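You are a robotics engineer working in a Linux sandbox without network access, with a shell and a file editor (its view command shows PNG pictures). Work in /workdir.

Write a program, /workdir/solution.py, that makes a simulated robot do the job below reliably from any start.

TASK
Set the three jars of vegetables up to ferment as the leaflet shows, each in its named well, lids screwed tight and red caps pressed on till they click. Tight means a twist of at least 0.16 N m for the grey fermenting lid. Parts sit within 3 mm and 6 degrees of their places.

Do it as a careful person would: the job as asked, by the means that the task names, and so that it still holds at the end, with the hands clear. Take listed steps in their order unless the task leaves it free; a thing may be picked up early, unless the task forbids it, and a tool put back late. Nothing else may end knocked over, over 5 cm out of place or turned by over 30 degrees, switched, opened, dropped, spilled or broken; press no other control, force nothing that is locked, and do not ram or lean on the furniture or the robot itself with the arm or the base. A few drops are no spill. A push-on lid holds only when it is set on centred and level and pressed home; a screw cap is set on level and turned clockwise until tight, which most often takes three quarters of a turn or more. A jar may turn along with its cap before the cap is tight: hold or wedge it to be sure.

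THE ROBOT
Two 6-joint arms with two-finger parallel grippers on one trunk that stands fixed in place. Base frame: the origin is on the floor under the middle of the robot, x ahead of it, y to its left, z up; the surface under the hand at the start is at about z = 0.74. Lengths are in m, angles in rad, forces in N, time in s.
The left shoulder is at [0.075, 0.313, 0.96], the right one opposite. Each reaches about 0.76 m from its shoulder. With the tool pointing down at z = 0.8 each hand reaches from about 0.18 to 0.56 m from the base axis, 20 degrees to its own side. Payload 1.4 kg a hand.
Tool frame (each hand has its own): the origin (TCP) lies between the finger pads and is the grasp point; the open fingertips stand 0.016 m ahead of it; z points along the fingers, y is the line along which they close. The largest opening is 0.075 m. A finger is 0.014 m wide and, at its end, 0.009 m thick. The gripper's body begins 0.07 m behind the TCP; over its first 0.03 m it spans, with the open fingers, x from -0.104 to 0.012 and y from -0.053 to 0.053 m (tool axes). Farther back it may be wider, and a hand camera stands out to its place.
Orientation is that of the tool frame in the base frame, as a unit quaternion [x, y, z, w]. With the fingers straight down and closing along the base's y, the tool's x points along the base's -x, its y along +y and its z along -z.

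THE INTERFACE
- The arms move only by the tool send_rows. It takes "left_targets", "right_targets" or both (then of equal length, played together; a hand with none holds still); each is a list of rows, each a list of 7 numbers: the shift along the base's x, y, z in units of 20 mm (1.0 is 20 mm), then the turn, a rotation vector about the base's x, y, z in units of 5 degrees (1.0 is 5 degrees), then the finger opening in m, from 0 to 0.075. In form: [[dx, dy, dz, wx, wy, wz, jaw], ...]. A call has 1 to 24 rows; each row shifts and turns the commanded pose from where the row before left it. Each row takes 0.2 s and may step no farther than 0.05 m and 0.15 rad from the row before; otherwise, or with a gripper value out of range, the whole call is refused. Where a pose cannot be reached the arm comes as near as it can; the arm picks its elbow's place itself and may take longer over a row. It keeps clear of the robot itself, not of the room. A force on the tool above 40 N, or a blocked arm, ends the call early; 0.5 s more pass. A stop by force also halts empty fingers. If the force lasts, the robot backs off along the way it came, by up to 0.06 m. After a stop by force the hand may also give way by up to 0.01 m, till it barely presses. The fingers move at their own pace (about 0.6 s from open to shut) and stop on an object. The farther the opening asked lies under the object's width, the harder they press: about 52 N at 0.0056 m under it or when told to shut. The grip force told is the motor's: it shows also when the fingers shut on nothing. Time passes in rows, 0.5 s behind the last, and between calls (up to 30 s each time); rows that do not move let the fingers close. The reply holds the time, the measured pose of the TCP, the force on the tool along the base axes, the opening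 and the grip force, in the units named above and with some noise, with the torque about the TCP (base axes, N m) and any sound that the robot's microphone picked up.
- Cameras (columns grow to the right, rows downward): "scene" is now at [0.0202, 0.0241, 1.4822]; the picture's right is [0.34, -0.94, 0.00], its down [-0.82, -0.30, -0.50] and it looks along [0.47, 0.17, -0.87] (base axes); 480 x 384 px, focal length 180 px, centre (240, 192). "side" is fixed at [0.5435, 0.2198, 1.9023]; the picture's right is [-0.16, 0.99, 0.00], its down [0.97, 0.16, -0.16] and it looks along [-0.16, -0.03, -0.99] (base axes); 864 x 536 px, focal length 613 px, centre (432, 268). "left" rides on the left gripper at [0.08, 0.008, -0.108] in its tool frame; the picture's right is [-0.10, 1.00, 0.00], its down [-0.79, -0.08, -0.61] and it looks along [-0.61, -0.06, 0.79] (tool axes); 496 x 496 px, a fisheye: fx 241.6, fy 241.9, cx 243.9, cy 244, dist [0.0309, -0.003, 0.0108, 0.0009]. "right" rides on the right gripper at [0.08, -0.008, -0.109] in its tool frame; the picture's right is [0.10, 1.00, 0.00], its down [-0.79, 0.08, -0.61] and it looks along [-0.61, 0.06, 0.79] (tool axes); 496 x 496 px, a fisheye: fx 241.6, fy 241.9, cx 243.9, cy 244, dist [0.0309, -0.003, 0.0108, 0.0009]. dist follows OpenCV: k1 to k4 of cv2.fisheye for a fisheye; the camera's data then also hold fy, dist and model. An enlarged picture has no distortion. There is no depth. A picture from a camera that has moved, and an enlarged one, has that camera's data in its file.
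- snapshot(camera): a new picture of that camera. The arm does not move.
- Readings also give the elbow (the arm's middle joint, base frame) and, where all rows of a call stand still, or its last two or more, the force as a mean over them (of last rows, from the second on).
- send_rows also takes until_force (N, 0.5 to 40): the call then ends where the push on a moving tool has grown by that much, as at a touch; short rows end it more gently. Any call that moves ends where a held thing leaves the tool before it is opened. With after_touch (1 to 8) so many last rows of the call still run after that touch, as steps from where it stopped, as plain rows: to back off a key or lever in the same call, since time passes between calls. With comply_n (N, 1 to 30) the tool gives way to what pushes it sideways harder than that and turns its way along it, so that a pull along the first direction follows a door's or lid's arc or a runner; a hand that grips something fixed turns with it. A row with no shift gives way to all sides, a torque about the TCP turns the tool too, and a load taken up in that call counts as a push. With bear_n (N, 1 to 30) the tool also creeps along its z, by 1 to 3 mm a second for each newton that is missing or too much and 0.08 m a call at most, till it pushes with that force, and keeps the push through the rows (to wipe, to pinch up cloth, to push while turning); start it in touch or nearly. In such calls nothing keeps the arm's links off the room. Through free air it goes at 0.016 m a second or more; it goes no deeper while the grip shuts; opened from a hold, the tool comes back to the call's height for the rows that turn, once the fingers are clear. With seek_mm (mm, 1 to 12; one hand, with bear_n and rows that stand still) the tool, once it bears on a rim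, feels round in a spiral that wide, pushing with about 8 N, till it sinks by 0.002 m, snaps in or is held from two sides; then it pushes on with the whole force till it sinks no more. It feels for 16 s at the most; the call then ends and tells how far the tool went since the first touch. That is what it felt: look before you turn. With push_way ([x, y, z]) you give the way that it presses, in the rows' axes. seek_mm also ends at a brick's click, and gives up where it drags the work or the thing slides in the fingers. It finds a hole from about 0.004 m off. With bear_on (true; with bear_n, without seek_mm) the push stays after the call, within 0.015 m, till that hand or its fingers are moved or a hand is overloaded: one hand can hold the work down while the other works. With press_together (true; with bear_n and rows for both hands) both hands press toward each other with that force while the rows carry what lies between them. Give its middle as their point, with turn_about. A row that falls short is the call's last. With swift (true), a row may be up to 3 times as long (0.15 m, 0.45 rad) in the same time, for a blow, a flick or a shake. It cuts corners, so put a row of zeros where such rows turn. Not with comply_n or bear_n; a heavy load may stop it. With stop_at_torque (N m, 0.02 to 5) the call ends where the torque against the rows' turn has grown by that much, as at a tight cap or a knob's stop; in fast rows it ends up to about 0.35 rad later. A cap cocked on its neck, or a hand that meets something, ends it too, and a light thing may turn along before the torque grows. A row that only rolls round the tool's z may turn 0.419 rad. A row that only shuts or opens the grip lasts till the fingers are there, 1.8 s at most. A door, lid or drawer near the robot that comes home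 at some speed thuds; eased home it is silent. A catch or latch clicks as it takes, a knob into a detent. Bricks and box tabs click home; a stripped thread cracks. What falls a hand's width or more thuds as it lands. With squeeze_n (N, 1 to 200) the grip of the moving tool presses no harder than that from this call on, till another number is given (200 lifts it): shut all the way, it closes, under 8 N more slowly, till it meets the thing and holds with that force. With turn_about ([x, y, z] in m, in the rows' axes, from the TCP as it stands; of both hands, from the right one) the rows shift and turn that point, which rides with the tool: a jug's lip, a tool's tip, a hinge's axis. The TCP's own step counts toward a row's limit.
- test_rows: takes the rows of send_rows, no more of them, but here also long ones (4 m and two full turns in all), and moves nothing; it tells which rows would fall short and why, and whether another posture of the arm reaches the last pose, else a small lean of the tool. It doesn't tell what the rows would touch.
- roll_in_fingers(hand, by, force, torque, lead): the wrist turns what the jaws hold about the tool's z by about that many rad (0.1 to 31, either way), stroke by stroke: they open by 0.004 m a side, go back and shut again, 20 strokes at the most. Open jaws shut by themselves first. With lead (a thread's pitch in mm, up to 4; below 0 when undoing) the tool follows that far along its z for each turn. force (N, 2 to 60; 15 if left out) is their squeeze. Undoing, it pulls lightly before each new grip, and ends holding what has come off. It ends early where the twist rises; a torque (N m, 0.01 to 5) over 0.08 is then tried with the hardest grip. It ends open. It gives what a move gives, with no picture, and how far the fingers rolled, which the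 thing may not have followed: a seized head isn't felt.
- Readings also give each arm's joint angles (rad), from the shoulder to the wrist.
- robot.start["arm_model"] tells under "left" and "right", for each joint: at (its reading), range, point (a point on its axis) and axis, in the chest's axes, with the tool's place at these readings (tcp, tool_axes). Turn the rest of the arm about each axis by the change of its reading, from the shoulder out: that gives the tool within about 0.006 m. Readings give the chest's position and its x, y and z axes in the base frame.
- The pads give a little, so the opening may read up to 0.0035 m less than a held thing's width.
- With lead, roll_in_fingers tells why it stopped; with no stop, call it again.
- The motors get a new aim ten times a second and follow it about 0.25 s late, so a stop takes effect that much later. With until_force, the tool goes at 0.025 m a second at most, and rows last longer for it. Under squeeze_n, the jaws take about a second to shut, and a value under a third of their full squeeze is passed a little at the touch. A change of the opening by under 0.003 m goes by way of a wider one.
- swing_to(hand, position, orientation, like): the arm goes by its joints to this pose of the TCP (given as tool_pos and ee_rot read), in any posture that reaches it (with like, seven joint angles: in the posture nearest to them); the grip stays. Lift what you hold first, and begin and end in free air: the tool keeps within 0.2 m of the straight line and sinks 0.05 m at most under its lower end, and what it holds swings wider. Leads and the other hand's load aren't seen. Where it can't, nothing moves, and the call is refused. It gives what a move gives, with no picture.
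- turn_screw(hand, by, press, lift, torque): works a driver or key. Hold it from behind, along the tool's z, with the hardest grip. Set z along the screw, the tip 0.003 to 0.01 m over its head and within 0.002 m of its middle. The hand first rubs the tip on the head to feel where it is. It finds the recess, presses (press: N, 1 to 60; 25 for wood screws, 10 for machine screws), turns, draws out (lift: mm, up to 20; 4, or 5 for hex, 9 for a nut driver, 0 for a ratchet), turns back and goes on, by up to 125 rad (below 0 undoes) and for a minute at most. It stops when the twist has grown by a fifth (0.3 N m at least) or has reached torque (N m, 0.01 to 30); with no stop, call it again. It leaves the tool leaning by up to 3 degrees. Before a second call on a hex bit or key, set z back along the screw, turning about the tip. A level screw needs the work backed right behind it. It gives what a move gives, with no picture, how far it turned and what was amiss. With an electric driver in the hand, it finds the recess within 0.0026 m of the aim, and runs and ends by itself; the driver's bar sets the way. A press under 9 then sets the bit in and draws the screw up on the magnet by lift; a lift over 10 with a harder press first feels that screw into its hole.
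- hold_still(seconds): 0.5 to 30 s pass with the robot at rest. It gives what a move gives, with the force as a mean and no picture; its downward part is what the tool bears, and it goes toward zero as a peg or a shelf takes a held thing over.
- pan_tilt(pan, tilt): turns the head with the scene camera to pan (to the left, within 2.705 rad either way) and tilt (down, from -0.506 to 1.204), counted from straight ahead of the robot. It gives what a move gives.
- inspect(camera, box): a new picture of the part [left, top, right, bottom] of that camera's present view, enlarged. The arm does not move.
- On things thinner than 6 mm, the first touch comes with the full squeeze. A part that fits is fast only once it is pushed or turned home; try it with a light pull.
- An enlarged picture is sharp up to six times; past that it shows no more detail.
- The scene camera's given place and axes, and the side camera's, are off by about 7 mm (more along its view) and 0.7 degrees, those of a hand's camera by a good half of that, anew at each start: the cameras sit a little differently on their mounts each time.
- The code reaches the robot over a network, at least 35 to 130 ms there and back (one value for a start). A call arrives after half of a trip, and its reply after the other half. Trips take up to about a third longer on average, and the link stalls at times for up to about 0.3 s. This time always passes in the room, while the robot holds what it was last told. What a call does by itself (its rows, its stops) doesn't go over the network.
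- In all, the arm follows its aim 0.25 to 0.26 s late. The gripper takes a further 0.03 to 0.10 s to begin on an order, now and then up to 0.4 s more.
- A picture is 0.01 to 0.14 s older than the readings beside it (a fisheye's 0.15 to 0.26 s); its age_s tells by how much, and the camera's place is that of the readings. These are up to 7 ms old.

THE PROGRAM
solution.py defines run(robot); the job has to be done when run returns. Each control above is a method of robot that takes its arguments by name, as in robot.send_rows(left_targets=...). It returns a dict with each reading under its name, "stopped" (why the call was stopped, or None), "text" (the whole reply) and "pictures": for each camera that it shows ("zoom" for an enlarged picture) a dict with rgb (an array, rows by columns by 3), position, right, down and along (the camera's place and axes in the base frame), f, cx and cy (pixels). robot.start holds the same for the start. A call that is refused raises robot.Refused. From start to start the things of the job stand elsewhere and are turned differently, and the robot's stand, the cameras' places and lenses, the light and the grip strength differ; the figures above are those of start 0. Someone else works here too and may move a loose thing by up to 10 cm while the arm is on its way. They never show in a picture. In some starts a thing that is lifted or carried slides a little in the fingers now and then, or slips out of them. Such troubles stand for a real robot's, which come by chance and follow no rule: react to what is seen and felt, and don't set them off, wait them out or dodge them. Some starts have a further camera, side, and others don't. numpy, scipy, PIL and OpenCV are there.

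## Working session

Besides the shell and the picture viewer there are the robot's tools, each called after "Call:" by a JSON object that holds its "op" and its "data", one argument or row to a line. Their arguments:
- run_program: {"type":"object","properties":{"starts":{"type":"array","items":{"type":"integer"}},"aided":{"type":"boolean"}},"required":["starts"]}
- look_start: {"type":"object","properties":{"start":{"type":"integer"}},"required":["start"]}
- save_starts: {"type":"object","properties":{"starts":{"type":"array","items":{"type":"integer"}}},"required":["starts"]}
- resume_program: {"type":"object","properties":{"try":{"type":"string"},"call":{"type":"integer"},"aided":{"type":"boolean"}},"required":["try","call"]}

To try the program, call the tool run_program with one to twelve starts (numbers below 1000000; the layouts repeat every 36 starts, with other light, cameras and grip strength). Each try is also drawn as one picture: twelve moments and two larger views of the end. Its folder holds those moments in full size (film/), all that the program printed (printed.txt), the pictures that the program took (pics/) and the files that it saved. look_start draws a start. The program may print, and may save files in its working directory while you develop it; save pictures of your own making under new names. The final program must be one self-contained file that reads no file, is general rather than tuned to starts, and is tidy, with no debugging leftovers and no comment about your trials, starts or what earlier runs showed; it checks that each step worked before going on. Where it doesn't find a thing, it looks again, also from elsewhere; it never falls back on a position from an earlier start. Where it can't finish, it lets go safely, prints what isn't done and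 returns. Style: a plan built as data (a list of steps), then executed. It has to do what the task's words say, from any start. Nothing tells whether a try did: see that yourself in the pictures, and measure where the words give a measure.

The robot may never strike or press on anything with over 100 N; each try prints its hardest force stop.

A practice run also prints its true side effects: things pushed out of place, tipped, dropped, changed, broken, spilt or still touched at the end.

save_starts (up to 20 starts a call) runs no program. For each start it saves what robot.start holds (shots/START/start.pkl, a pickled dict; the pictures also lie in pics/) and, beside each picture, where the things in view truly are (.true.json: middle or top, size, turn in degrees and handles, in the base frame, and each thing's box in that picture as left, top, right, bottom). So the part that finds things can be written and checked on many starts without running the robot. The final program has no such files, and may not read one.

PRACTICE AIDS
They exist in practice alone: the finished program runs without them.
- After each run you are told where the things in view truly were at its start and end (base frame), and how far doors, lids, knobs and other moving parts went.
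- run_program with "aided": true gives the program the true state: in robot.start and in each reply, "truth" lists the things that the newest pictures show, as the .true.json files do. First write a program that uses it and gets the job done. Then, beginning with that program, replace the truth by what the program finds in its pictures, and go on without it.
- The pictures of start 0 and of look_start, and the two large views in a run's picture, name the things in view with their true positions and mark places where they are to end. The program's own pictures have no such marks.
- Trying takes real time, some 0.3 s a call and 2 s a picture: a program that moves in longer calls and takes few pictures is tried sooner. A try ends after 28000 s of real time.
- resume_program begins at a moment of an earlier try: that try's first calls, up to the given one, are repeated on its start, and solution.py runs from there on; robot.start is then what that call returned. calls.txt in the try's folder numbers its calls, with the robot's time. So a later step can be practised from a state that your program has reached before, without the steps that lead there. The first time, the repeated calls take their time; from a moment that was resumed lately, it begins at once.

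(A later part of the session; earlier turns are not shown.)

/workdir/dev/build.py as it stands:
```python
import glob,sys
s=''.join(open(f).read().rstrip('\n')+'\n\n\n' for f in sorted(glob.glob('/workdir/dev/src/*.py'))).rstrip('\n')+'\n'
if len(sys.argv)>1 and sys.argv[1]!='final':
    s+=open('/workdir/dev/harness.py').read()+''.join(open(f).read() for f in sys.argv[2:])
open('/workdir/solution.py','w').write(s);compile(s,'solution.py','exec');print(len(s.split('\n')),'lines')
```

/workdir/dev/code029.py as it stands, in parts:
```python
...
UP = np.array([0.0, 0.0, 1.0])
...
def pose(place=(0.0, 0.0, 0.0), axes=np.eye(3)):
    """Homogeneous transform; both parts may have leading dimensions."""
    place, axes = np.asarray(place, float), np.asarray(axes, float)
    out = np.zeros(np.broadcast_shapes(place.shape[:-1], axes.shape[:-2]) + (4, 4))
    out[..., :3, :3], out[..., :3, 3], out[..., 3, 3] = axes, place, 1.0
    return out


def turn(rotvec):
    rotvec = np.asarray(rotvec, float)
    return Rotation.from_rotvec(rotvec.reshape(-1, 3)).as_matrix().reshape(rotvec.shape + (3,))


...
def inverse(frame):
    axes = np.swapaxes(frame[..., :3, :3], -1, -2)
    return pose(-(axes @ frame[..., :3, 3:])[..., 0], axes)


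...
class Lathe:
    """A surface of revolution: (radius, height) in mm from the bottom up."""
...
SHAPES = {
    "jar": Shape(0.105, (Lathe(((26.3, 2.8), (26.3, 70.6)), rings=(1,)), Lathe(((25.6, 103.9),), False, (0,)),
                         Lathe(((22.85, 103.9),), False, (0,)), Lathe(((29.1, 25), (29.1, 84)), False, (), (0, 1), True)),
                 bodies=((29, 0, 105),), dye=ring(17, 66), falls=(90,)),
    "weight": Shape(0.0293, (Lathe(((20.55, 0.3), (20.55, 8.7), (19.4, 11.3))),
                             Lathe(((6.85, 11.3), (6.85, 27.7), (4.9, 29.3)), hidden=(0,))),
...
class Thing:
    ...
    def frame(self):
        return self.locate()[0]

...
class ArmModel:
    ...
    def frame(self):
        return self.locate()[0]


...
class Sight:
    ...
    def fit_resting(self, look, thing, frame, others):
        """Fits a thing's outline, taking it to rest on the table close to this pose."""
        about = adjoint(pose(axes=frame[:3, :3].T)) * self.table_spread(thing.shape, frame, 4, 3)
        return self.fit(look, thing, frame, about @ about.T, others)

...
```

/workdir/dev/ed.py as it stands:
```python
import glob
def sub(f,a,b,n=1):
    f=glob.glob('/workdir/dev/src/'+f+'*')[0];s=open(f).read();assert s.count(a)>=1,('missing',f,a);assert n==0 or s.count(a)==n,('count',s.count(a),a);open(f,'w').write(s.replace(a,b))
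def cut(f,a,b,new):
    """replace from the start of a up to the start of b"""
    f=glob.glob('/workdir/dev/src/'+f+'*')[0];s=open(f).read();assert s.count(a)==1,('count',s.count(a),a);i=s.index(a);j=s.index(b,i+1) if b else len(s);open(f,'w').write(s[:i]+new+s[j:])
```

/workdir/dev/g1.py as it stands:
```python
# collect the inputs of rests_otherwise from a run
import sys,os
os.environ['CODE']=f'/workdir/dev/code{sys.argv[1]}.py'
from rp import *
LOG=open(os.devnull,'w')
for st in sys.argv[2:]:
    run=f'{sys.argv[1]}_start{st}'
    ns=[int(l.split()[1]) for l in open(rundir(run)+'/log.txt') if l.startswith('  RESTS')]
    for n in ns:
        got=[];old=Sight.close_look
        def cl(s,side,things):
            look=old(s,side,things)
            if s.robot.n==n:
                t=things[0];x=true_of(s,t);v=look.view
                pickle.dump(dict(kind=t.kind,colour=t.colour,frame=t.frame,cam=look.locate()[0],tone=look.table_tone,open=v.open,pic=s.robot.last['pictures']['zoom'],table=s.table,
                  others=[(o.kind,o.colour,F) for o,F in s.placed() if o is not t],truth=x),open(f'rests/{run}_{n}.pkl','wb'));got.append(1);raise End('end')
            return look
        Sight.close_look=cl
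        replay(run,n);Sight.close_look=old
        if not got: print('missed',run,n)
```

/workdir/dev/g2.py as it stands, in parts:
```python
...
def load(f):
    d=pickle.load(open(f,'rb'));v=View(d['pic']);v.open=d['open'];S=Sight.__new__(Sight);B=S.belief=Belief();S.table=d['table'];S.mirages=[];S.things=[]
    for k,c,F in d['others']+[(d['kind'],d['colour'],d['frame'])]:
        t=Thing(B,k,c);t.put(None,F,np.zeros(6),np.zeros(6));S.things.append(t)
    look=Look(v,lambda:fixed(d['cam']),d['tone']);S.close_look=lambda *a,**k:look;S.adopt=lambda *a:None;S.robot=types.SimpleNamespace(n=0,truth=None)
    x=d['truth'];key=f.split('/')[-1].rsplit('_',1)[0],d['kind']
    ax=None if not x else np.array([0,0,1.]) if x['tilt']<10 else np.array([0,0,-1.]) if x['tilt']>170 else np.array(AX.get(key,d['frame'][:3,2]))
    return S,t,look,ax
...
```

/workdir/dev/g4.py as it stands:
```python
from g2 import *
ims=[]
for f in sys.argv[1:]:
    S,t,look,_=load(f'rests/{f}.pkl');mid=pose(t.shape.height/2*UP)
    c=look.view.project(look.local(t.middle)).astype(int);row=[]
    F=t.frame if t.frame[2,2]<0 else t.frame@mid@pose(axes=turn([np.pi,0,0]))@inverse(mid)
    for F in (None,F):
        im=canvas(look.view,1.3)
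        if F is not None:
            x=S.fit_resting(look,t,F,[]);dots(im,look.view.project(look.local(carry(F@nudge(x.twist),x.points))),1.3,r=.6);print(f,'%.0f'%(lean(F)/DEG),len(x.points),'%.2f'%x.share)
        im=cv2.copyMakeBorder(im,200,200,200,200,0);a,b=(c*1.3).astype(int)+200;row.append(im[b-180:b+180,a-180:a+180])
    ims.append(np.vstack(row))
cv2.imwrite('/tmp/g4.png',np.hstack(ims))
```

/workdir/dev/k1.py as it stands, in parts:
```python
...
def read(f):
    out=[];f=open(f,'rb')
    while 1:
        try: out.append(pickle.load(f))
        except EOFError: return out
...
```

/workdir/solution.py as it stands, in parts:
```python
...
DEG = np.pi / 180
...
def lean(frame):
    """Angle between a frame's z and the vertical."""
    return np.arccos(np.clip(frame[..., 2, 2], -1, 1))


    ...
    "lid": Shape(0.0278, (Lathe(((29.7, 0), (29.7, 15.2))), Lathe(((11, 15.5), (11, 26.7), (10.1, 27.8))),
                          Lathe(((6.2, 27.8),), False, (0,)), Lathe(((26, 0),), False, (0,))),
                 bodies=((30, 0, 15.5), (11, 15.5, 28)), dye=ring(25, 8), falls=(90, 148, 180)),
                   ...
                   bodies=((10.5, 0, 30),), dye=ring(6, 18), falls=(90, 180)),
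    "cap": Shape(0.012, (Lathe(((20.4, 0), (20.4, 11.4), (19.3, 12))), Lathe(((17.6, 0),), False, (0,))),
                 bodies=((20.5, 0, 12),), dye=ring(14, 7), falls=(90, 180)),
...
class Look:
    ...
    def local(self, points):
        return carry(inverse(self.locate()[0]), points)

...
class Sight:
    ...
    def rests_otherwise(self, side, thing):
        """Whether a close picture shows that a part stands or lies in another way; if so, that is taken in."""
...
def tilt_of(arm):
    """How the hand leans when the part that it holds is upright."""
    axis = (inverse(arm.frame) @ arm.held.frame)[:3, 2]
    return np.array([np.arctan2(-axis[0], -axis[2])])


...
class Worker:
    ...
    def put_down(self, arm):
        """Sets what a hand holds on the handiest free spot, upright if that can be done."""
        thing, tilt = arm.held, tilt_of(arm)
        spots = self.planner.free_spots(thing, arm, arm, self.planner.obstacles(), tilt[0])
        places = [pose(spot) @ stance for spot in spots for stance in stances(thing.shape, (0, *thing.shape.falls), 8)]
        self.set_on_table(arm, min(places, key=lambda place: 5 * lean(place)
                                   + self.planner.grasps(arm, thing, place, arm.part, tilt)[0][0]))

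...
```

View /tmp/g4.png

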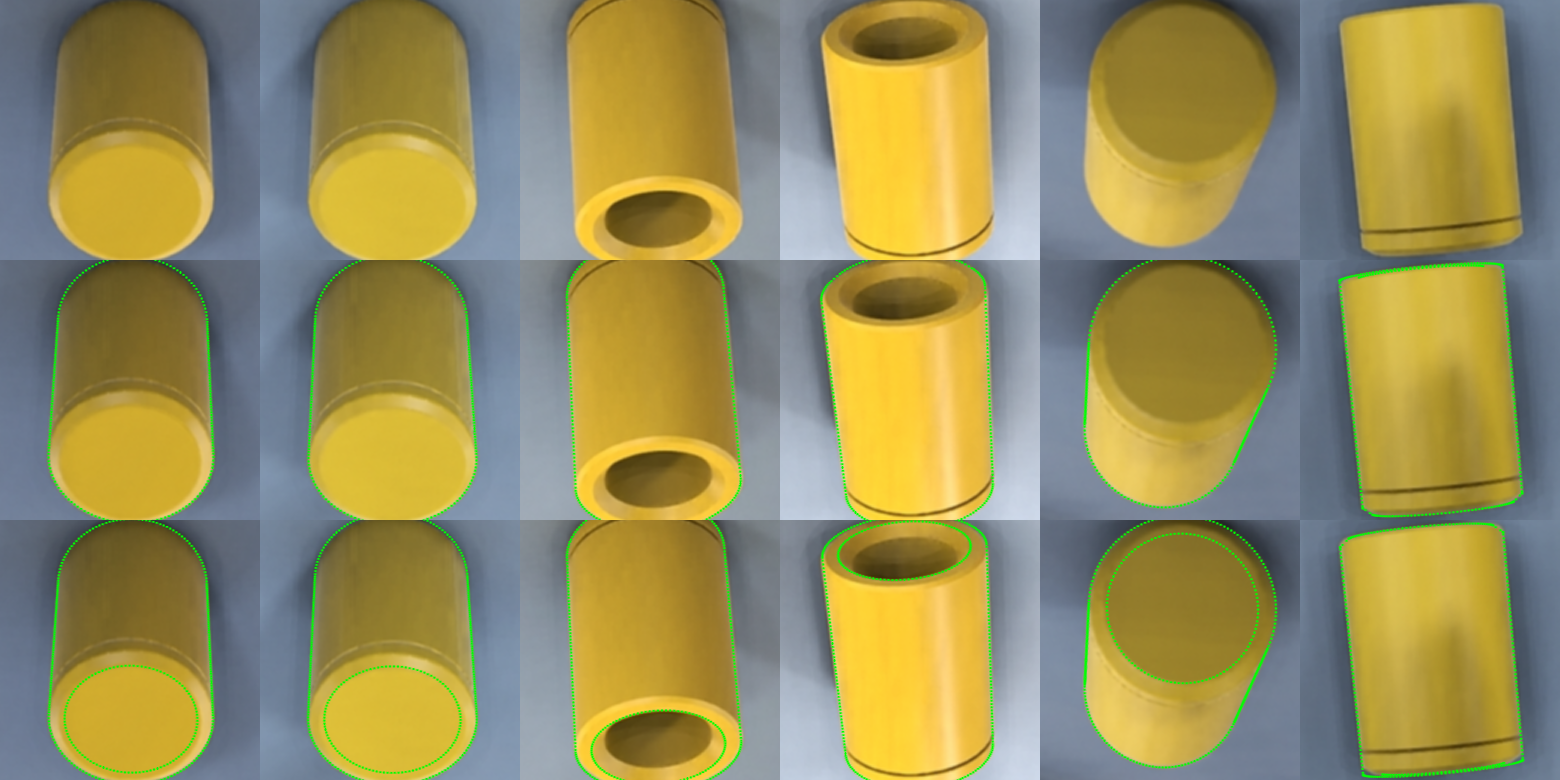

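```bash
cd /workdir/dev; sed -i 's/def cl(s,side,things):/def cl(s,side,things,*a):/; s/look=old(s,side,things)/look=old(s,side,things,*a)/' g1.py; python g1.py 029 1 2 5 8 >/tmp/g1.out 2>&1; tail -3 /tmp/g1.out | cut -c1-200; ls rests | grep 029 | tr '\n' ' '; python g4.py 029_start1_293 029_start2_211 029_start1_111 029_start5_107
```

```text
  drv 270 l n40 at[371.4 -189.0 801.4] miss[-1.9 -2.5 3.1] F[-1.5 1.0 0.4] Tz -0.01 w 60.6  
  look 271 cap:0.99 cap:1.00 flo:0.95 lid:0.90 flo:0.83 air:0.65 
  look 272 cap:0.97[-0.2 0.5 0.4]  cap-true[-2.0 -3.4 -0.0] lean 0.1/0
029_start1_111.pkl 029_start1_150.pkl 029_start1_170.pkl 029_start1_293.pkl 029_start1_373.pkl 029_start1_448.pkl 029_start1_91.pkl 029_start2_185.pkl 029_start2_20.pkl 029_start2_211.pkl 029_start2_285.pkl 029_start2_289.pkl 029_start2_332.pkl 029_start2_90.pkl 029_start5_107.pkl 029_start5_147.pkl 029_start5_171.pkl 029_start5_292.pkl 029_start5_366.pkl 029_start5_442.pkl 029_start5_96.pkl 029_start8_100.pkl 029_start8_138.pkl 029_start8_273.pkl 029_start8_89.pkl 029_start1_293 180 534 0.59
029_start2_211 180 538 0.65
029_start1_111 180 704 0.59
029_start5_107 180 762 0.69
```

View /tmp/g4.png

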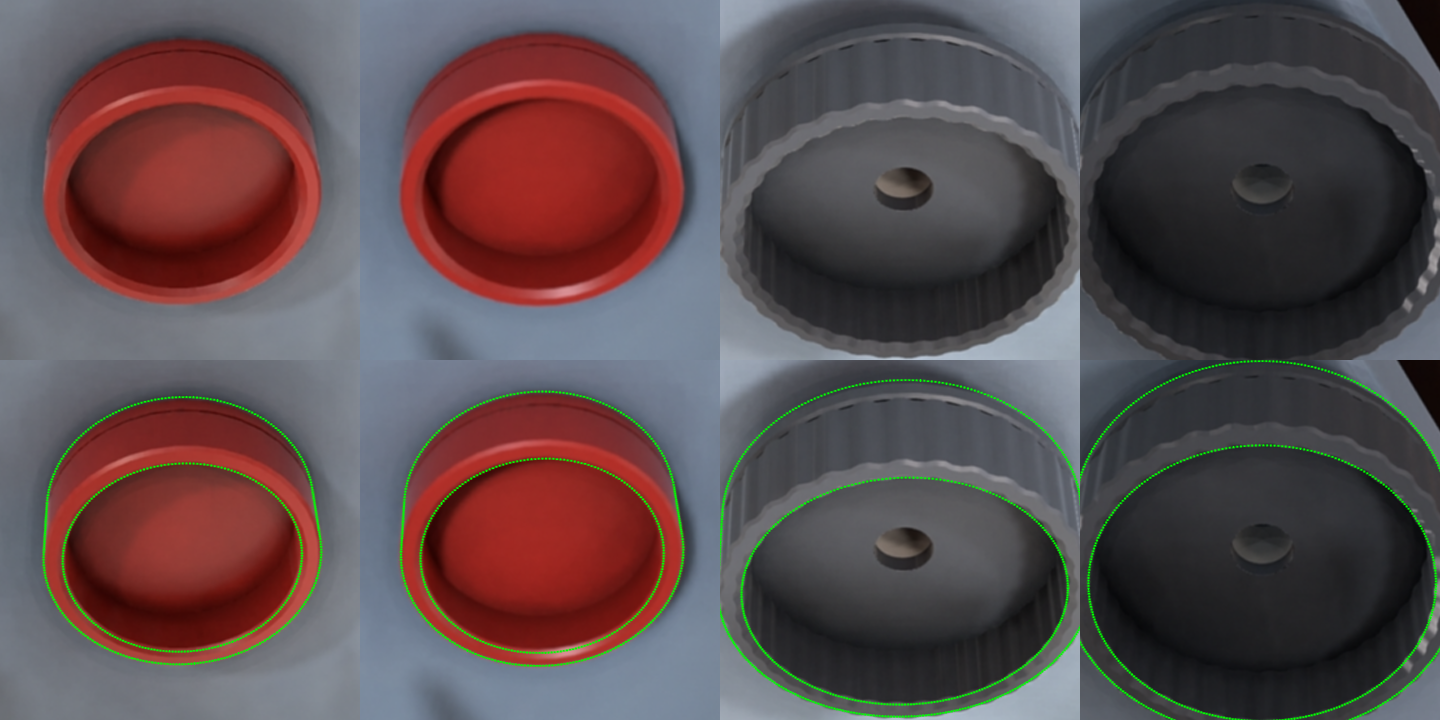

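```bash
cd /workdir/dev; cat > g3.py <<'E'
from g2 import *
def scan(fs,mk,rs,zs):
    L=[]
    for f in fs:
        S,t,look,_=load(f'rests/{f}.pkl');mid=pose(t.shape.height/2*UP)
        L.append((S,t,look,t.frame if t.frame[2,2]<0 else t.frame@mid@pose(axes=turn([np.pi,0,0]))@inverse(mid)))
    for z in zs:
        o=[]
        for r in rs:
            v=[]
            for S,t,look,F in L:
                t.shape=mk(r,z);v.append(S.fit_resting(look,t,F,[]).share)
            o.append('%.1f:%.2f/%.2f'%(r,np.mean(v),min(v)))
        print(z,*o)
c=SHAPES['cap'];l=SHAPES['lid']
scan(['029_start1_293','029_start1_373','029_start2_211','029_start2_285','029_start5_292','029_start5_442'],lambda r,z:replace(c,lathes=(c.lathes[0],Lathe(((r,z),),False,(0,),sunk=z))),np.arange(16.6,17.7,.2),(.3,.6,.9,1.2))
LF=['029_start1_111','029_start5_107','029_start8_100']
scan(LF,lambda r,z:replace(l,lathes=(*l.lathes[:3],Lathe(((r,z),),False,(0,),sunk=z))),np.arange(26.3,28.2,.3),(0,.5,1))
E
python g3.py
```

```text
0.3 16.6:0.66/0.63 16.8:0.70/0.62 17.0:0.81/0.76 17.2:0.88/0.79 17.4:0.89/0.87 17.6:0.65/0.56
0.6 16.6:0.62/0.51 16.8:0.64/0.59 17.0:0.64/0.60 17.2:0.88/0.84 17.4:0.98/0.96 17.6:0.91/0.87
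0.9 16.6:0.66/0.64 16.8:0.65/0.56 17.0:0.62/0.58 17.2:0.79/0.75 17.4:0.97/0.92 17.6:0.90/0.84
1.2 16.6:0.64/0.55 16.8:0.66/0.61 17.0:0.74/0.70 17.2:0.77/0.73 17.4:0.84/0.80 17.6:0.76/0.74
0 26.3:0.63/0.59 26.6:0.58/0.54 26.9:0.54/0.48 27.2:0.58/0.54 27.5:0.62/0.58 27.8:0.57/0.49 28.1:0.51/0.49
0.5 26.3:0.73/0.70 26.6:0.56/0.53 26.9:0.47/0.39 27.2:0.49/0.46 27.5:0.51/0.47 27.8:0.58/0.55 28.1:0.63/0.60
1 26.3:0.76/0.74 26.6:0.69/0.66 26.9:0.54/0.51 27.2:0.45/0.40 27.5:0.51/0.42 27.8:0.54/0.50 28.1:0.57/0.55
```

```bash
cd /workdir/dev; python - <<'E'
s=open('g3.py').read().split("c=SHAPES")[0]+'''l=SHAPES['lid']
LF=['029_start1_111','029_start5_107','029_start8_100','029_start1_91','029_start5_96','029_start8_89']
scan(LF[:3],lambda r,z:replace(l,lathes=(*l.lathes[:3],Lathe(((r,z),),False,(0,),sunk=z))),np.arange(25.6,26.7,.2),(.4,.7,1,1.4))
scan(LF[:3],lambda r,z:replace(l,lathes=(Lathe(((r,0),(r,z),(r-1,15.4))),*l.lathes[1:3],Lathe(((26.1,.8),),False,(0,),sunk=.8))),np.arange(29.2,30.1,.2),(13.5,14,14.5,15.2))
'''
open('g3.py','w').write(s)
E
python g3.py
```

```text
0.4 25.6:0.67/0.66 25.8:0.80/0.79 26.0:0.85/0.83 26.2:0.77/0.72 26.4:0.64/0.61 26.6:0.56/0.55
0.7 25.6:0.64/0.60 25.8:0.77/0.73 26.0:0.87/0.83 26.2:0.82/0.81 26.4:0.71/0.68 26.6:0.59/0.58
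1 25.6:0.61/0.59 25.8:0.68/0.66 26.0:0.74/0.69 26.2:0.78/0.77 26.4:0.73/0.71 26.6:0.69/0.66
1.4 25.6:0.63/0.62 25.8:0.63/0.61 26.0:0.56/0.52 26.2:0.60/0.59 26.4:0.65/0.63 26.6:0.70/0.68
13.5 29.2:0.68/0.66 29.4:0.75/0.73 29.6:0.81/0.80 29.8:0.79/0.78 30.0:0.66/0.60
14 29.2:0.67/0.63 29.4:0.78/0.75 29.6:0.81/0.80 29.8:0.73/0.69 30.0:0.64/0.63
14.5 29.2:0.68/0.66 29.4:0.74/0.73 29.6:0.76/0.73 29.8:0.74/0.73 30.0:0.69/0.66
15.2 29.2:0.66/0.64 29.4:0.74/0.67 29.6:0.82/0.80 29.8:0.85/0.82 30.0:0.76/0.74
```

```bash
cd /workdir/dev; cat > e1.py <<'E'
from ed import *
sub('10','Lathe(((17.6, 0),), False, (0,))','Lathe(((17.4, 0.7),), False, (0,), sunk=0.7)')
sub('10','Lathe(((26, 0),), False, (0,))','Lathe(((26, 0.6),), False, (0,), sunk=0.6)')
sub('70','''        thing, tilt = arm.held, tilt_of(arm)
''','''        thing, tilt = arm.held, tilt_of(arm)
        thing.strayed = True
''')
E
python e1.py; python build.py dev; python - <<'E'
import sys;sys.argv=['x']
from g2 import *
for f in sorted(glob.glob('rests/029*')):
    S,t,look,ax=load(f);was=lean(t.frame);o=[];m=S.fit_resting
    def fr(look,t,F,others):
        x=m(look,t,F,others);o.append((round(lean(F)/DEG),len(x.points)*(x.share-.25)*norm(look.local(F[:3,3]))/.2));return x
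    S.fit_resting=fr;S.rests_otherwise('left',t);b={}
    for a,e in sorted(o,key=lambda e:e[1]): b[a]=round(e)
    print(f[6:-4],t.kind,ax,'%.0f->%.0f'%(was/DEG,lean(t.frame)/DEG),b)
E
cp ../solution.py code030.py
```

```text
2476 lines
029_start1_111 lid [ 0.  0. -1.] 180->180 {0: 73, 90: 37, 180: 396, 148: 40}
029_start1_150 lid [0. 0. 1.] 0->0 {148: 7, 90: 18, 180: 65, 0: 409}
029_start1_170 lid [0. 0. 1.] 0->0 {90: 36, 148: 31, 180: 50, 0: 401}
029_start1_293 cap None 0->180 {90: 94, 0: 209, 180: 347}
029_start1_373 cap None 0->180 {90: 82, 0: 199, 180: 360}
029_start1_448 cap None 0->180 {90: 82, 0: 198, 180: 351}
029_start1_91 lid [ 0.  0. -1.] 0->180 {0: 94, 90: 44, 148: 67, 180: 378}
029_start2_185 cap [0. 0. 1.] 0->0 {180: 74, 0: 134}
029_start2_20 jar [0. 0. 1.] 0->0 {90: 82, 0: 531}
029_start2_211 cap [ 0.  0. -1.] 0->180 {90: 25, 0: 204, 180: 343}
029_start2_285 cap [ 0.  0. -1.] 0->180 {90: 44, 0: 195, 180: 334}
029_start2_289 cap [ 0.  0. -1.] 180->180 {90: 63, 0: 201, 180: 338}
029_start2_332 cap [0. 0. 1.] 0->0 {90: 29, 180: 151, 0: 200}
029_start2_90 lid [0. 0. 1.] 0->0 {90: 6, 148: -37, 180: 5, 0: 374}
029_start5_107 lid [ 0.  0. -1.] 180->180 {90: 38, 0: 22, 148: 93, 180: 401}
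029_start5_147 lid [0. 0. 1.] 0->0 {148: -5, 90: 68, 180: 112, 0: 377}
029_start5_171 lid [0. 0. 1.] 0->0 {148: 10, 90: 1, 180: 62, 0: 409}
029_start5_292 cap None 0->180 {90: 94, 0: 209, 180: 365}
029_start5_366 cap None 0->180 {90: 95, 0: 167, 180: 344}
029_start5_442 cap None 0->180 {90: 77, 0: 192, 180: 347}
029_start5_96 lid [ 0.  0. -1.] 0->180 {0: 41, 90: 52, 148: 60, 180: 409}
029_start8_100 lid [ 0.  0. -1.] 180->180 {90: 56, 0: 24, 148: 77, 180: 360}
029_start8_138 lid [0. 0. 1.] 0->0 {90: -10, 148: -27, 180: 120, 0: 370}
029_start8_273 cap [0. 0. 1.] 0->0 {90: 82, 180: 163, 0: 199}
029_start8_89 lid [ 0.  0. -1.] 0->180 {90: 84, 0: 35, 148: 94, 180: 366}
```

Call:
{"op": "run_program", "data": {
  "starts": [10,43,46,79,112,149,186,222],
  "aided": true
}}

```text
start 10: the program ran to its end; ended at 1025 s after 605 calls; force stops 0; side effects: none; picture: runs/030_start10/film.png
truly, at the start (base frame, m): fermenting jar stand middle [0.315, 0.06, 0.754], turned -93.0 degrees; kraut jar middle [0.479, 0.512, 0.792], turned -91.0 degrees; stoneware weight middle [0.428, 0.154, 0.755], turned -101.0 degrees; clear airlock middle [0.687, -0.229, 0.774], turned 174.0 degrees; yellow airlock float middle [0.272, -0.236, 0.755], turned 50.0 degrees; beet jar middle [0.352, 0.339, 0.792], turned -38.0 degrees; stoneware weight middle [0.308, 0.258, 0.755], turned 7.0 degrees; clear airlock middle [0.321, -0.297, 0.774], turned 79.0 degrees; yellow airlock float middle [0.463, -0.084, 0.755], turned -90.0 degrees; carrot jar middle [0.516, 0.354, 0.792], turned -90.0 degrees; stoneware weight middle [0.369, 0.466, 0.755], turned -56.0 degrees; clear airlock middle [0.317, -0.415, 0.774], turned -125.0 degrees; yellow airlock float middle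 [0.474, -0.377, 0.755], turned 82.0 degrees; grey fermenting lid middle [0.484, 0.253, 0.754], turned 165.0 degrees; red airlock cap middle [0.387, -0.301, 0.746], turned 32.0 degrees; grey fermenting lid middle [0.434, -0.002, 0.754], turned -6.0 degrees
truly, at the end (base frame, m): fermenting jar stand middle [0.315, 0.06, 0.754], turned -93.0 degrees; kraut jar middle [0.322, 0.161, 0.802], turned 159.0 degrees; stoneware weight middle [0.315, 0.058, 0.837], turned -141.0 degrees; clear airlock middle [0.308, -0.039, 0.889], turned -160.0 degrees; yellow airlock float middle [0.308, -0.037, 0.895], turned 41.0 degrees; beet jar middle [0.315, 0.058, 0.802], turned -129.0 degrees; stoneware weight middle [0.308, -0.037, 0.837], turned -72.0 degrees; clear airlock middle [0.315, 0.058, 0.889], turned 134.0 degrees; yellow airlock float middle [0.322, 0.161, 0.895], turned -74.0 degrees; carrot jar middle [0.308, -0.039, 0.802], turned -178.0 degrees; stoneware weight middle [0.323, 0.162, 0.837], turned -160.0 degrees; clear airlock middle [0.323, 0.161, 0.889], turned -25.0 degrees; yellow airlock float middle [0.315, 0.057, 0.895], turned -175.0 degrees; grey fermenting lid middle [0.322, 0.161, 0.856], turned 90.0 degrees; red airlock cap middle [0.315, 0.058, 0.92], turned 87.0 degrees; grey fermenting lid middle [0.308, -0.039, 0.856], turned -86.0 degrees
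undone 0

start 43: the program ran to its end; ended at 1001 s after 591 calls; force stops 0; side effects: none; picture: runs/030_start43/film.png
truly, at the start (base frame, m): fermenting jar stand middle [0.42, 0.115, 0.754], turned -90.0 degrees; kraut jar middle [0.389, 0.363, 0.792], turned -11.0 degrees; stoneware weight middle [0.499, 0.341, 0.755], turned -177.0 degrees; clear airlock middle [0.49, -0.162, 0.774], turned 45.0 degrees; yellow airlock float middle [0.607, -0.035, 0.755], turned 105.0 degrees; beet jar middle [0.59, 0.352, 0.792], turned -163.0 degrees; stoneware weight middle [0.544, 0.441, 0.755], turned -29.0 degrees; clear airlock middle [0.41, -0.361, 0.774], turned -36.0 degrees; yellow airlock float middle [0.455, -0.212, 0.755], turned -92.0 degrees; carrot jar middle [0.706, 0.41, 0.792], turned 52.0 degrees; stoneware weight middle [0.619, 0.507, 0.755], turned 16.0 degrees; clear airlock middle [0.533, -0.016, 0.774], turned -3.0 degrees; yellow airlock float middle [0.431, -0.159, 0.755], turned 89.0 degrees; grey fermenting lid middle [0.537, 0.251, 0.754], turned -138.0 degrees; red airlock cap middle [0.319, 0.207, 0.746], turned 127.0 degrees; grey fermenting lid middle [0.399, -0.097, 0.754], turned -78.0 degrees
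truly, at the end (base frame, m): fermenting jar stand middle [0.42, 0.115, 0.754], turned -90.0 degrees; kraut jar middle [0.419, 0.216, 0.802], turned -61.0 degrees; stoneware weight middle [0.418, 0.217, 0.837], turned 138.0 degrees; clear airlock middle [0.419, 0.116, 0.889], turned 77.0 degrees; yellow airlock float middle [0.418, 0.117, 0.895], turned 110.0 degrees; beet jar middle [0.419, 0.116, 0.802], turned 137.0 degrees; stoneware weight middle [0.418, 0.116, 0.837], turned -99.0 degrees; clear airlock middle [0.418, 0.016, 0.889], turned 18.0 degrees; yellow airlock float middle [0.419, 0.015, 0.895], turned -61.0 degrees; carrot jar middle [0.418, 0.017, 0.802], turned -78.0 degrees; stoneware weight middle [0.418, 0.017, 0.837], turned -95.0 degrees; clear airlock middle [0.419, 0.216, 0.889], turned 25.0 degrees; yellow airlock float middle [0.42, 0.216, 0.895], turned 128.0 degrees; grey fermenting lid middle [0.419, 0.116, 0.856], turned -178.0 degrees; red airlock cap middle [0.419, 0.216, 0.92], turned -137.0 degrees; grey fermenting lid middle [0.419, 0.216, 0.856], turned -66.0 degrees
undone 0

start 46: the program ran to its end; ended at 937 s after 557 calls; force stops 0; side effects: none; picture: runs/030_start46/film.png
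truly, at the start (base frame, m): fermenting jar stand middle [0.315, 0.06, 0.754], turned -93.0 degrees; kraut jar middle [0.479, 0.512, 0.792], turned -91.0 degrees; stoneware weight middle [0.428, 0.154, 0.755], turned -101.0 degrees; clear airlock middle [0.687, -0.229, 0.774], turned 174.0 degrees; yellow airlock float middle [0.272, -0.236, 0.755], turned 50.0 degrees; beet jar middle [0.352, 0.339, 0.792], turned -38.0 degrees; stoneware weight middle [0.308, 0.258, 0.755], turned 7.0 degrees; clear airlock middle [0.321, -0.297, 0.774], turned 79.0 degrees; yellow airlock float middle [0.463, -0.084, 0.755], turned -90.0 degrees; carrot jar middle [0.516, 0.354, 0.792], turned -90.0 degrees; stoneware weight middle [0.369, 0.466, 0.755], turned -56.0 degrees; clear airlock middle [0.317, -0.415, 0.774], turned -125.0 degrees; yellow airlock float middle [0.474, -0.377, 0.755], turned 82.0 degrees; grey fermenting lid middle [0.484, 0.253, 0.754], turned 165.0 degrees; red airlock cap middle [0.387, -0.301, 0.746], turned 32.0 degrees; grey fermenting lid middle [0.434, -0.002, 0.754], turned -6.0 degrees
truly, at the end (base frame, m): fermenting jar stand middle [0.315, 0.06, 0.754], turned -93.0 degrees; kraut jar middle [0.32, 0.161, 0.802], turned 160.0 degrees; stoneware weight middle [0.313, 0.058, 0.837], turned -140.0 degrees; clear airlock middle [0.308, -0.041, 0.889], turned -169.0 degrees; yellow airlock float middle [0.308, -0.039, 0.895], turned 42.0 degrees; beet jar middle [0.314, 0.058, 0.802], turned -122.0 degrees; stoneware weight middle [0.308, -0.04, 0.837], turned -66.0 degrees; clear airlock middle [0.314, 0.058, 0.889], turned 135.0 degrees; yellow airlock float middle [0.321, 0.16, 0.895], turned -72.0 degrees; carrot jar middle [0.308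, -0.041, 0.802], turned 178.0 degrees; stoneware weight middle [0.32, 0.161, 0.837], turned -166.0 degrees; clear airlock middle [0.32, 0.161, 0.889], turned -29.0 degrees; yellow airlock float middle [0.315, 0.058, 0.895], turned -174.0 degrees; grey fermenting lid middle [0.32, 0.161, 0.856], turned 91.0 degrees; red airlock cap middle [0.314, 0.058, 0.92], turned 88.0 degrees; grey fermenting lid middle [0.314, 0.058, 0.856], turned -21.0 degrees
undone 0

start 79: the program ran to its end; ended at 1056 s after 618 calls; force stops 0; side effects: none; picture: runs/030_start79/film.png
truly, at the start (base frame, m): fermenting jar stand middle [0.42, 0.115, 0.754], turned -90.0 degrees; kraut jar middle [0.389, 0.363, 0.792], turned -11.0 degrees; stoneware weight middle [0.499, 0.341, 0.755], turned -177.0 degrees; clear airlock middle [0.49, -0.162, 0.774], turned 45.0 degrees; yellow airlock float middle [0.607, -0.035, 0.755], turned 105.0 degrees; beet jar middle [0.59, 0.352, 0.792], turned -163.0 degrees; stoneware weight middle [0.544, 0.441, 0.755], turned -29.0 degrees; clear airlock middle [0.41, -0.361, 0.774], turned -36.0 degrees; yellow airlock float middle [0.455, -0.212, 0.755], turned -92.0 degrees; carrot jar middle [0.706, 0.41, 0.792], turned 52.0 degrees; stoneware weight middle [0.619, 0.507, 0.755], turned 16.0 degrees; clear airlock middle [0.533, -0.016, 0.774], turned -3.0 degrees; yellow airlock float middle [0.431, -0.159, 0.755], turned 89.0 degrees; grey fermenting lid middle [0.537, 0.251, 0.754], turned -138.0 degrees; red airlock cap middle [0.319, 0.207, 0.746], turned 127.0 degrees; grey fermenting lid middle [0.399, -0.097, 0.754], turned -78.0 degrees
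truly, at the end (base frame, m): fermenting jar stand middle [0.42, 0.115, 0.754], turned -90.0 degrees; kraut jar middle [0.422, 0.217, 0.802], turned -82.0 degrees; stoneware weight middle [0.421, 0.216, 0.837], turned 112.0 degrees; clear airlock middle [0.42, 0.016, 0.889], turned 68.0 degrees; yellow airlock float middle [0.421, 0.115, 0.895], turned 109.0 degrees; beet jar middle [0.421, 0.115, 0.802], turned 87.0 degrees; stoneware weight middle [0.42, 0.116, 0.837], turned -149.0 degrees; clear airlock middle [0.421, 0.115, 0.889], turned 24.0 degrees; yellow airlock float middle [0.42, 0.016, 0.895], turned -63.0 degrees; carrot jar middle [0.42, 0.017, 0.802], turned -77.0 degrees; stoneware weight middle [0.42, 0.018, 0.837], turned -95.0 degrees; clear airlock middle [0.422, 0.217, 0.889], turned 26.0 degrees; yellow airlock float middle [0.42, 0.217, 0.895], turned 128.0 degrees; grey fermenting lid middle [0.421, 0.115, 0.856], turned 132.0 degrees; red airlock cap middle [0.422, 0.217, 0.92], turned 179.0 degrees; grey fermenting lid middle [0.422, 0.217, 0.856], turned -92.0 degrees
undone 0

start 112: the program ran to its end; ended at 963 s after 566 calls; force stops 0; side effects: none; picture: runs/030_start112/film.png
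truly, at the start (base frame, m): fermenting jar stand middle [0.37, 0.165, 0.754], turned -90.0 degrees; kraut jar middle [0.462, 0.512, 0.792], turned 173.0 degrees; stoneware weight middle [0.372, 0.364, 0.755], turned 78.0 degrees; clear airlock middle [0.529, 0.026, 0.774], turned -43.0 degrees; yellow airlock float middle [0.302, -0.2, 0.755], turned -74.0 degrees; beet jar middle [0.476, 0.401, 0.792], turned 146.0 degrees; stoneware weight middle [0.278, 0.228, 0.755], turned 104.0 degrees; clear airlock middle [0.7, -0.105, 0.774], turned 41.0 degrees; yellow airlock float middle [0.386, -0.285, 0.755], turned -20.0 degrees; carrot jar middle [0.384, 0.607, 0.792], turned 141.0 degrees; stoneware weight middle [0.358, 0.465, 0.755], turned -120.0 degrees; clear airlock middle [0.628, -0.128, 0.774], turned 144.0 degrees; yellow airlock float middle [0.465, -0.188, 0.755], turned 137.0 degrees; grey fermenting lid middle [0.588, 0.46, 0.754], turned -177.0 degrees; red airlock cap middle [0.356, -0.048, 0.746], turned -8.0 degrees; grey fermenting lid middle [0.473, 0.141, 0.754], turned -109.0 degrees
truly, at the end (base frame, m): fermenting jar stand middle [0.37, 0.165, 0.754], turned -90.0 degrees; kraut jar middle [0.371, 0.267, 0.802], turned 105.0 degrees; stoneware weight middle [0.371, 0.168, 0.837], turned 23.0 degrees; clear airlock middle [0.371, 0.267, 0.889], turned -18.0 degrees; yellow airlock float middle [0.37, 0.266, 0.895], turned -17.0 degrees; beet jar middle [0.371, 0.167, 0.802], turned 81.0 degrees; stoneware weight middle [0.37, 0.067, 0.837], turned 112.0 degrees; clear airlock middle [0.37, 0.067, 0.889], turned 38.0 degrees; yellow airlock float middle [0.37, 0.166, 0.895], turned 35.0 degrees; carrot jar middle [0.37, 0.067,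 0.802], turned 19.0 degrees; stoneware weight middle [0.371, 0.267, 0.837], turned 180.0 degrees; clear airlock middle [0.371, 0.167, 0.889], turned -175.0 degrees; yellow airlock float middle [0.37, 0.066, 0.895], turned 172.0 degrees; grey fermenting lid middle [0.37, 0.067, 0.856], turned 82.0 degrees; red airlock cap middle [0.371, 0.167, 0.92], turned 18.0 degrees; grey fermenting lid middle [0.371, 0.167, 0.856], turned -93.0 degrees
undone 0

start 149: the program ran to its end; ended at 1043 s after 601 calls; force stops 0; side effects: none; picture: runs/030_start149/film.png
truly, at the start (base frame, m): fermenting jar stand middle [0.359, 0.192, 0.754], turned -89.0 degrees; kraut jar middle [0.3, 0.587, 0.792], turned 154.0 degrees; stoneware weight middle [0.293, 0.463, 0.755], turned 65.0 degrees; clear airlock middle [0.395, -0.081, 0.757], turned -98.0 degrees; yellow airlock float middle [0.388, -0.121, 0.755], turned 95.0 degrees; beet jar middle [0.53, 0.641, 0.792], turned 72.0 degrees; stoneware weight middle [0.371, 0.685, 0.755], turned -158.0 degrees; clear airlock middle [0.407, -0.272, 0.774], turned 39.0 degrees; yellow airlock float middle [0.248, -0.121, 0.755], turned 175.0 degrees; carrot jar middle [0.412, 0.533, 0.792], turned 104.0 degrees; stoneware weight middle [0.292, 0.388, 0.755], turned -153.0 degrees; clear airlock middle [0.311, -0.171, 0.774], turned -158.0 degrees; yellow airlock float middle [0.517, -0.267, 0.755], turned 55.0 degrees; grey fermenting lid middle [0.413, 0.41, 0.754], turned -54.0 degrees; red airlock cap middle [0.262, 0.056, 0.746], turned -11.0 degrees; grey fermenting lid middle [0.479, 0.192, 0.754], turned 34.0 degrees
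truly, at the end (base frame, m): fermenting jar stand middle [0.359, 0.192, 0.754], turned -89.0 degrees; kraut jar middle [0.355, 0.292, 0.802], turned 68.0 degrees; stoneware weight middle [0.355, 0.292, 0.837], turned -5.0 degrees; clear airlock middle [0.36, 0.093, 0.889], turned -76.0 degrees; yellow airlock float middle [0.358, 0.191, 0.895], turned 134.0 degrees; beet jar middle [0.359, 0.191, 0.802], turned -3.0 degrees; stoneware weight middle [0.359, 0.192, 0.837], turned 104.0 degrees; clear airlock middle [0.358, 0.191, 0.889], turned 100.0 degrees; yellow airlock float middle [0.356, 0.292, 0.895], turned -113.0 degrees; carrot jar middle [0.36, 0.094, 0.802], turned 9.0 degrees; stoneware weight middle [0.36, 0.095, 0.837], turned 127.0 degrees; clear airlock middle [0.355, 0.292, 0.889], turned -98.0 degrees; yellow airlock float middle [0.36, 0.093, 0.895], turned 104.0 degrees; grey fermenting lid middle [0.355, 0.292, 0.856], turned -99.0 degrees; red airlock cap middle [0.355, 0.292, 0.92], turned 53.0 degrees; grey fermenting lid middle [0.36, 0.094, 0.856], turned 33.0 degrees
undone 0

start 186: the program ran to its end; ended at 1130 s after 671 calls; force stops 0; side effects: none; picture: runs/030_start186/film.png
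truly, at the start (base frame, m): fermenting jar stand middle [0.442, 0.196, 0.754], turned -85.0 degrees; kraut jar middle [0.42, 0.572, 0.792], turned 98.0 degrees; stoneware weight middle [0.567, 0.438, 0.755], turned 56.0 degrees; clear airlock middle [0.407, -0.016, 0.774], turned 74.0 degrees; yellow airlock float middle [0.661, -0.096, 0.755], turned -124.0 degrees; beet jar middle [0.42, 0.444, 0.792], turned -113.0 degrees; stoneware weight middle [0.647, 0.553, 0.755], turned -56.0 degrees; clear airlock middle [0.474, -0.171, 0.774], turned 66.0 degrees; yellow airlock float middle [0.367, -0.213, 0.755], turned 136.0 degrees; carrot jar middle [0.531, 0.541, 0.792], turned 34.0 degrees; stoneware weight middle [0.333, 0.628, 0.755], turned -96.0 degrees; clear airlock middle [0.49, 0.002, 0.774], turned 8.0 degrees; yellow airlock float middle [0.404, -0.161, 0.755], turned 1.0 degrees; grey fermenting lid middle [0.575, 0.322, 0.754], turned -68.0 degrees; red airlock cap middle [0.31, 0.136, 0.746], turned -46.0 degrees; grey fermenting lid middle [0.58, 0.161, 0.754], turned 19.0 degrees
truly, at the end (base frame, m): fermenting jar stand middle [0.442, 0.196, 0.754], turned -85.0 degrees; kraut jar middle [0.432, 0.296, 0.802], turned 53.0 degrees; stoneware weight middle [0.441, 0.197, 0.837], turned 0.0 degrees; clear airlock middle [0.432, 0.296, 0.889], turned 101.0 degrees; yellow airlock float middle [0.451, 0.097, 0.895], turned -96.0 degrees; beet jar middle [0.442, 0.197, 0.802], turned -174.0 degrees; stoneware weight middle [0.449, 0.098, 0.837], turned -125.0 degrees; clear airlock middle [0.449, 0.097, 0.889], turned 96.0 degrees; yellow airlock float middle [0.44, 0.198, 0.895], turned 178.0 degrees; carrot jar middle [0.449, 0.098, 0.802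], turned -40.0 degrees; stoneware weight middle [0.432, 0.294, 0.837], turned -173.0 degrees; clear airlock middle [0.441, 0.198, 0.889], turned 31.0 degrees; yellow airlock float middle [0.431, 0.296, 0.895], turned 53.0 degrees; grey fermenting lid middle [0.432, 0.296, 0.856], turned -81.0 degrees; red airlock cap middle [0.432, 0.296, 0.92], turned -13.0 degrees; grey fermenting lid middle [0.442, 0.197, 0.856], turned 23.0 degrees
undone 0

start 222: the program ran to its end; ended at 1043 s after 613 calls; force stops 0; side effects: none; picture: runs/030_start222/film.png
truly, at the start (base frame, m): fermenting jar stand middle [0.442, 0.196, 0.754], turned -85.0 degrees; kraut jar middle [0.42, 0.572, 0.792], turned 98.0 degrees; stoneware weight middle [0.567, 0.438, 0.755], turned 56.0 degrees; clear airlock middle [0.407, -0.016, 0.774], turned 74.0 degrees; yellow airlock float middle [0.661, -0.096, 0.755], turned -124.0 degrees; beet jar middle [0.42, 0.444, 0.792], turned -113.0 degrees; stoneware weight middle [0.647, 0.553, 0.755], turned -56.0 degrees; clear airlock middle [0.474, -0.171, 0.774], turned 66.0 degrees; yellow airlock float middle [0.367, -0.213, 0.755], turned 136.0 degrees; carrot jar middle [0.531, 0.541, 0.792], turned 34.0 degrees; stoneware weight middle [0.333, 0.628, 0.755], turned -96.0 degrees; clear airlock middle [0.49, 0.002, 0.774], turned 8.0 degrees; yellow airlock float middle [0.404, -0.161, 0.755], turned 1.0 degrees; grey fermenting lid middle [0.575, 0.322, 0.754], turned -68.0 degrees; red airlock cap middle [0.31, 0.136, 0.746], turned -46.0 degrees; grey fermenting lid middle [0.58, 0.161, 0.754], turned 19.0 degrees
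truly, at the end (base frame, m): fermenting jar stand middle [0.442, 0.196, 0.754], turned -85.0 degrees; kraut jar middle [0.434, 0.297, 0.802], turned 34.0 degrees; stoneware weight middle [0.442, 0.199, 0.837], turned 2.0 degrees; clear airlock middle [0.434, 0.297, 0.889], turned 116.0 degrees; yellow airlock float middle [0.449, 0.096, 0.895], turned -97.0 degrees; beet jar middle [0.443, 0.198, 0.802], turned -176.0 degrees; stoneware weight middle [0.45, 0.099, 0.837], turned -132.0 degrees; clear airlock middle [0.45, 0.098, 0.889], turned 94.0 degrees; yellow airlock float middle [0.442, 0.198, 0.895], turned 179.0 degrees; carrot jar middle [0.45, 0.098, 0.802], turned -47.0 degrees; stoneware weight middle [0.434, 0.299, 0.837], turned -172.0 degrees; clear airlock middle [0.443, 0.197, 0.889], turned 28.0 degrees; yellow airlock float middle [0.434, 0.297, 0.895], turned 54.0 degrees; grey fermenting lid middle [0.434, 0.297, 0.856], turned -81.0 degrees; red airlock cap middle [0.443, 0.197, 0.92], turned -27.0 degrees; grey fermenting lid middle [0.443, 0.198, 0.856], turned 22.0 degrees
undone 0
```

```bash
cd /workdir/dev; python sm.py 030 | cut -c1-200; cat tw.py; python tw.py 030 | cut -c1-150
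```

```text
== 030_start10
      LOSE lid [429.1 4.0 753.8]
   lid beet  try 0 call 210 | Trouble('the lid is not where it was') at ['fit:2197', 'fetch:2185', 'pick:1960', 'check_loose:1905']
   END carrot jar est[-1.6 1.4 1.1]
   UNDONE [] calls 605 cpu 107 wall 1370
== 030_start43
   END carrot jar est[-1.5 1.4 0.9]
   UNDONE [] calls 591 cpu 95 wall 1346
== 030_start46
   END beet jar est[-1.5 -1.6 0.8]
   UNDONE [] calls 557 cpu 98 wall 1272
== 030_start79
      TEXT 25 stopped in row 9 (left hand): the held thing left the tool; the commanded pose is now the measured one
   jar kraut  try 0 call 12 | Hindered('the left arm was stopped: stopped in row 9 (left hand): the held thing left the tool; the commanded pose is now the measured one') at ['fit:2209', 'go_over:1861
      LOSE jar [417.1 256.6 859.5]
   airlock kraut  try 0 call 327 | Trouble('one airlock is not where it was') at ['fit:2197', 'fetch:2185', 'pick:1960', 'check_loose:1909']
   END kraut jar est[1.8 1.9 1.0]
   UNDONE [] calls 618 cpu 109 wall 1375
== 030_start112
   weight carrot  try 0 call 131 | Trouble('one airlock is not where it was') at ['fit:2197', 'fetch:2185', 'pick:1960', 'check_loose:1909']
   END kraut jar est[1.1 1.7 1.0]
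   END beet jar est[0.8 1.9 0.9]
   UNDONE [] calls 566 cpu 103 wall 1303
== 030_start149
      SURVEY missing ['airlock']
      LOSE jar [408.9 530.0 792.6]
   jar carrot  try 0 call 70 | Moved('the jar is not where it was') at ['fit:2197', 'fetch:2185', 'pick:1960', 'check_loose:1905']
   UNDONE [] calls 601 cpu 110 wall 1384
== 030_start186
      LOSE jar [420.5 578.2 792.5]
   jar kraut  try 0 call 13 | Moved('the jar is not where it was') at ['fit:2197', 'fetch:2185', 'pick:1960', 'check_loose:1905']
      TEXT 468 stopped in row 1 (left hand): the held thing left the tool; the commanded pose is now the measured one
   float beet  try 0 call 459 | Hindered('the left arm was stopped: stopped in row 1 (left hand): the held thing left the tool; the commanded pose is now the measured one') at ['fit:2209', 'go_over:18
      LOSE float [371.0 -208.8 779.4]
   cap carrot  try 0 call 585 | Trouble('the cap does not go onto the airlock') at ['fit:2211', 'lower_in:2090']
   END carrot weight est[0.7 -2.5 -3.0] true[0.0 0.0 35.0] t0
   UNDONE [] calls 671 cpu 123 wall 1499
== 030_start222
   UNDONE [] calls 613 cpu 109 wall 1367
import glob,re,sys,numpy as np
for d in sorted(g for a in sys.argv[1:] for g in glob.glob(f'/workdir/runs/{a}_start*')):
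    o=[];cur=None
    for l in open(d+'/log.txt'):
        if l.startswith('STEP'):
            cur=([],[]) if l.startswith('STEP lid') else None
            if cur: o.append(cur)
        m=re.search(r'Tz (\S+) w \S+ p(14|30)',l)
        if cur and m: cur[m[2]=='30'].append(float(m[1]))
    print(d[-11:],' | '.join('%.2f: '%np.median(a or [0])+' '.join('%.0f'%(x*100) for x in b[-5:]) for a,b in o if a or b))
030_start10 0.07: 5 29 36 34 | 0.07: 11 34 38 | 0.07: 8 31 52
30_start112 0.04: 15 36 40 | 0.07: 10 38 37 | 0.04: 10 29 39 42
30_start149 0.06: 11 28 51 | 0.08: 7 31 50 | 0.05: 10 37 36
30_start186 0.07: 8 34 41 | 0.06: 9 38 53 | 0.07: 9 35 35
30_start222 0.07: 7 37 41 | 0.07: 9 28 54 | 0.08: 10 32 53
030_start43 0.06: 5 34 38 | 0.05: 4 31 36 | 0.08: 8 28 38 37
030_start46 0.07: 0 30 30 36 | 0.06: 13 34 41 | 0.05: 4 27 54
030_start79 0.07: 5 29 33 36 | 0.06: 2 26 35 30 36 | 0.07: 7 28 39 33
```

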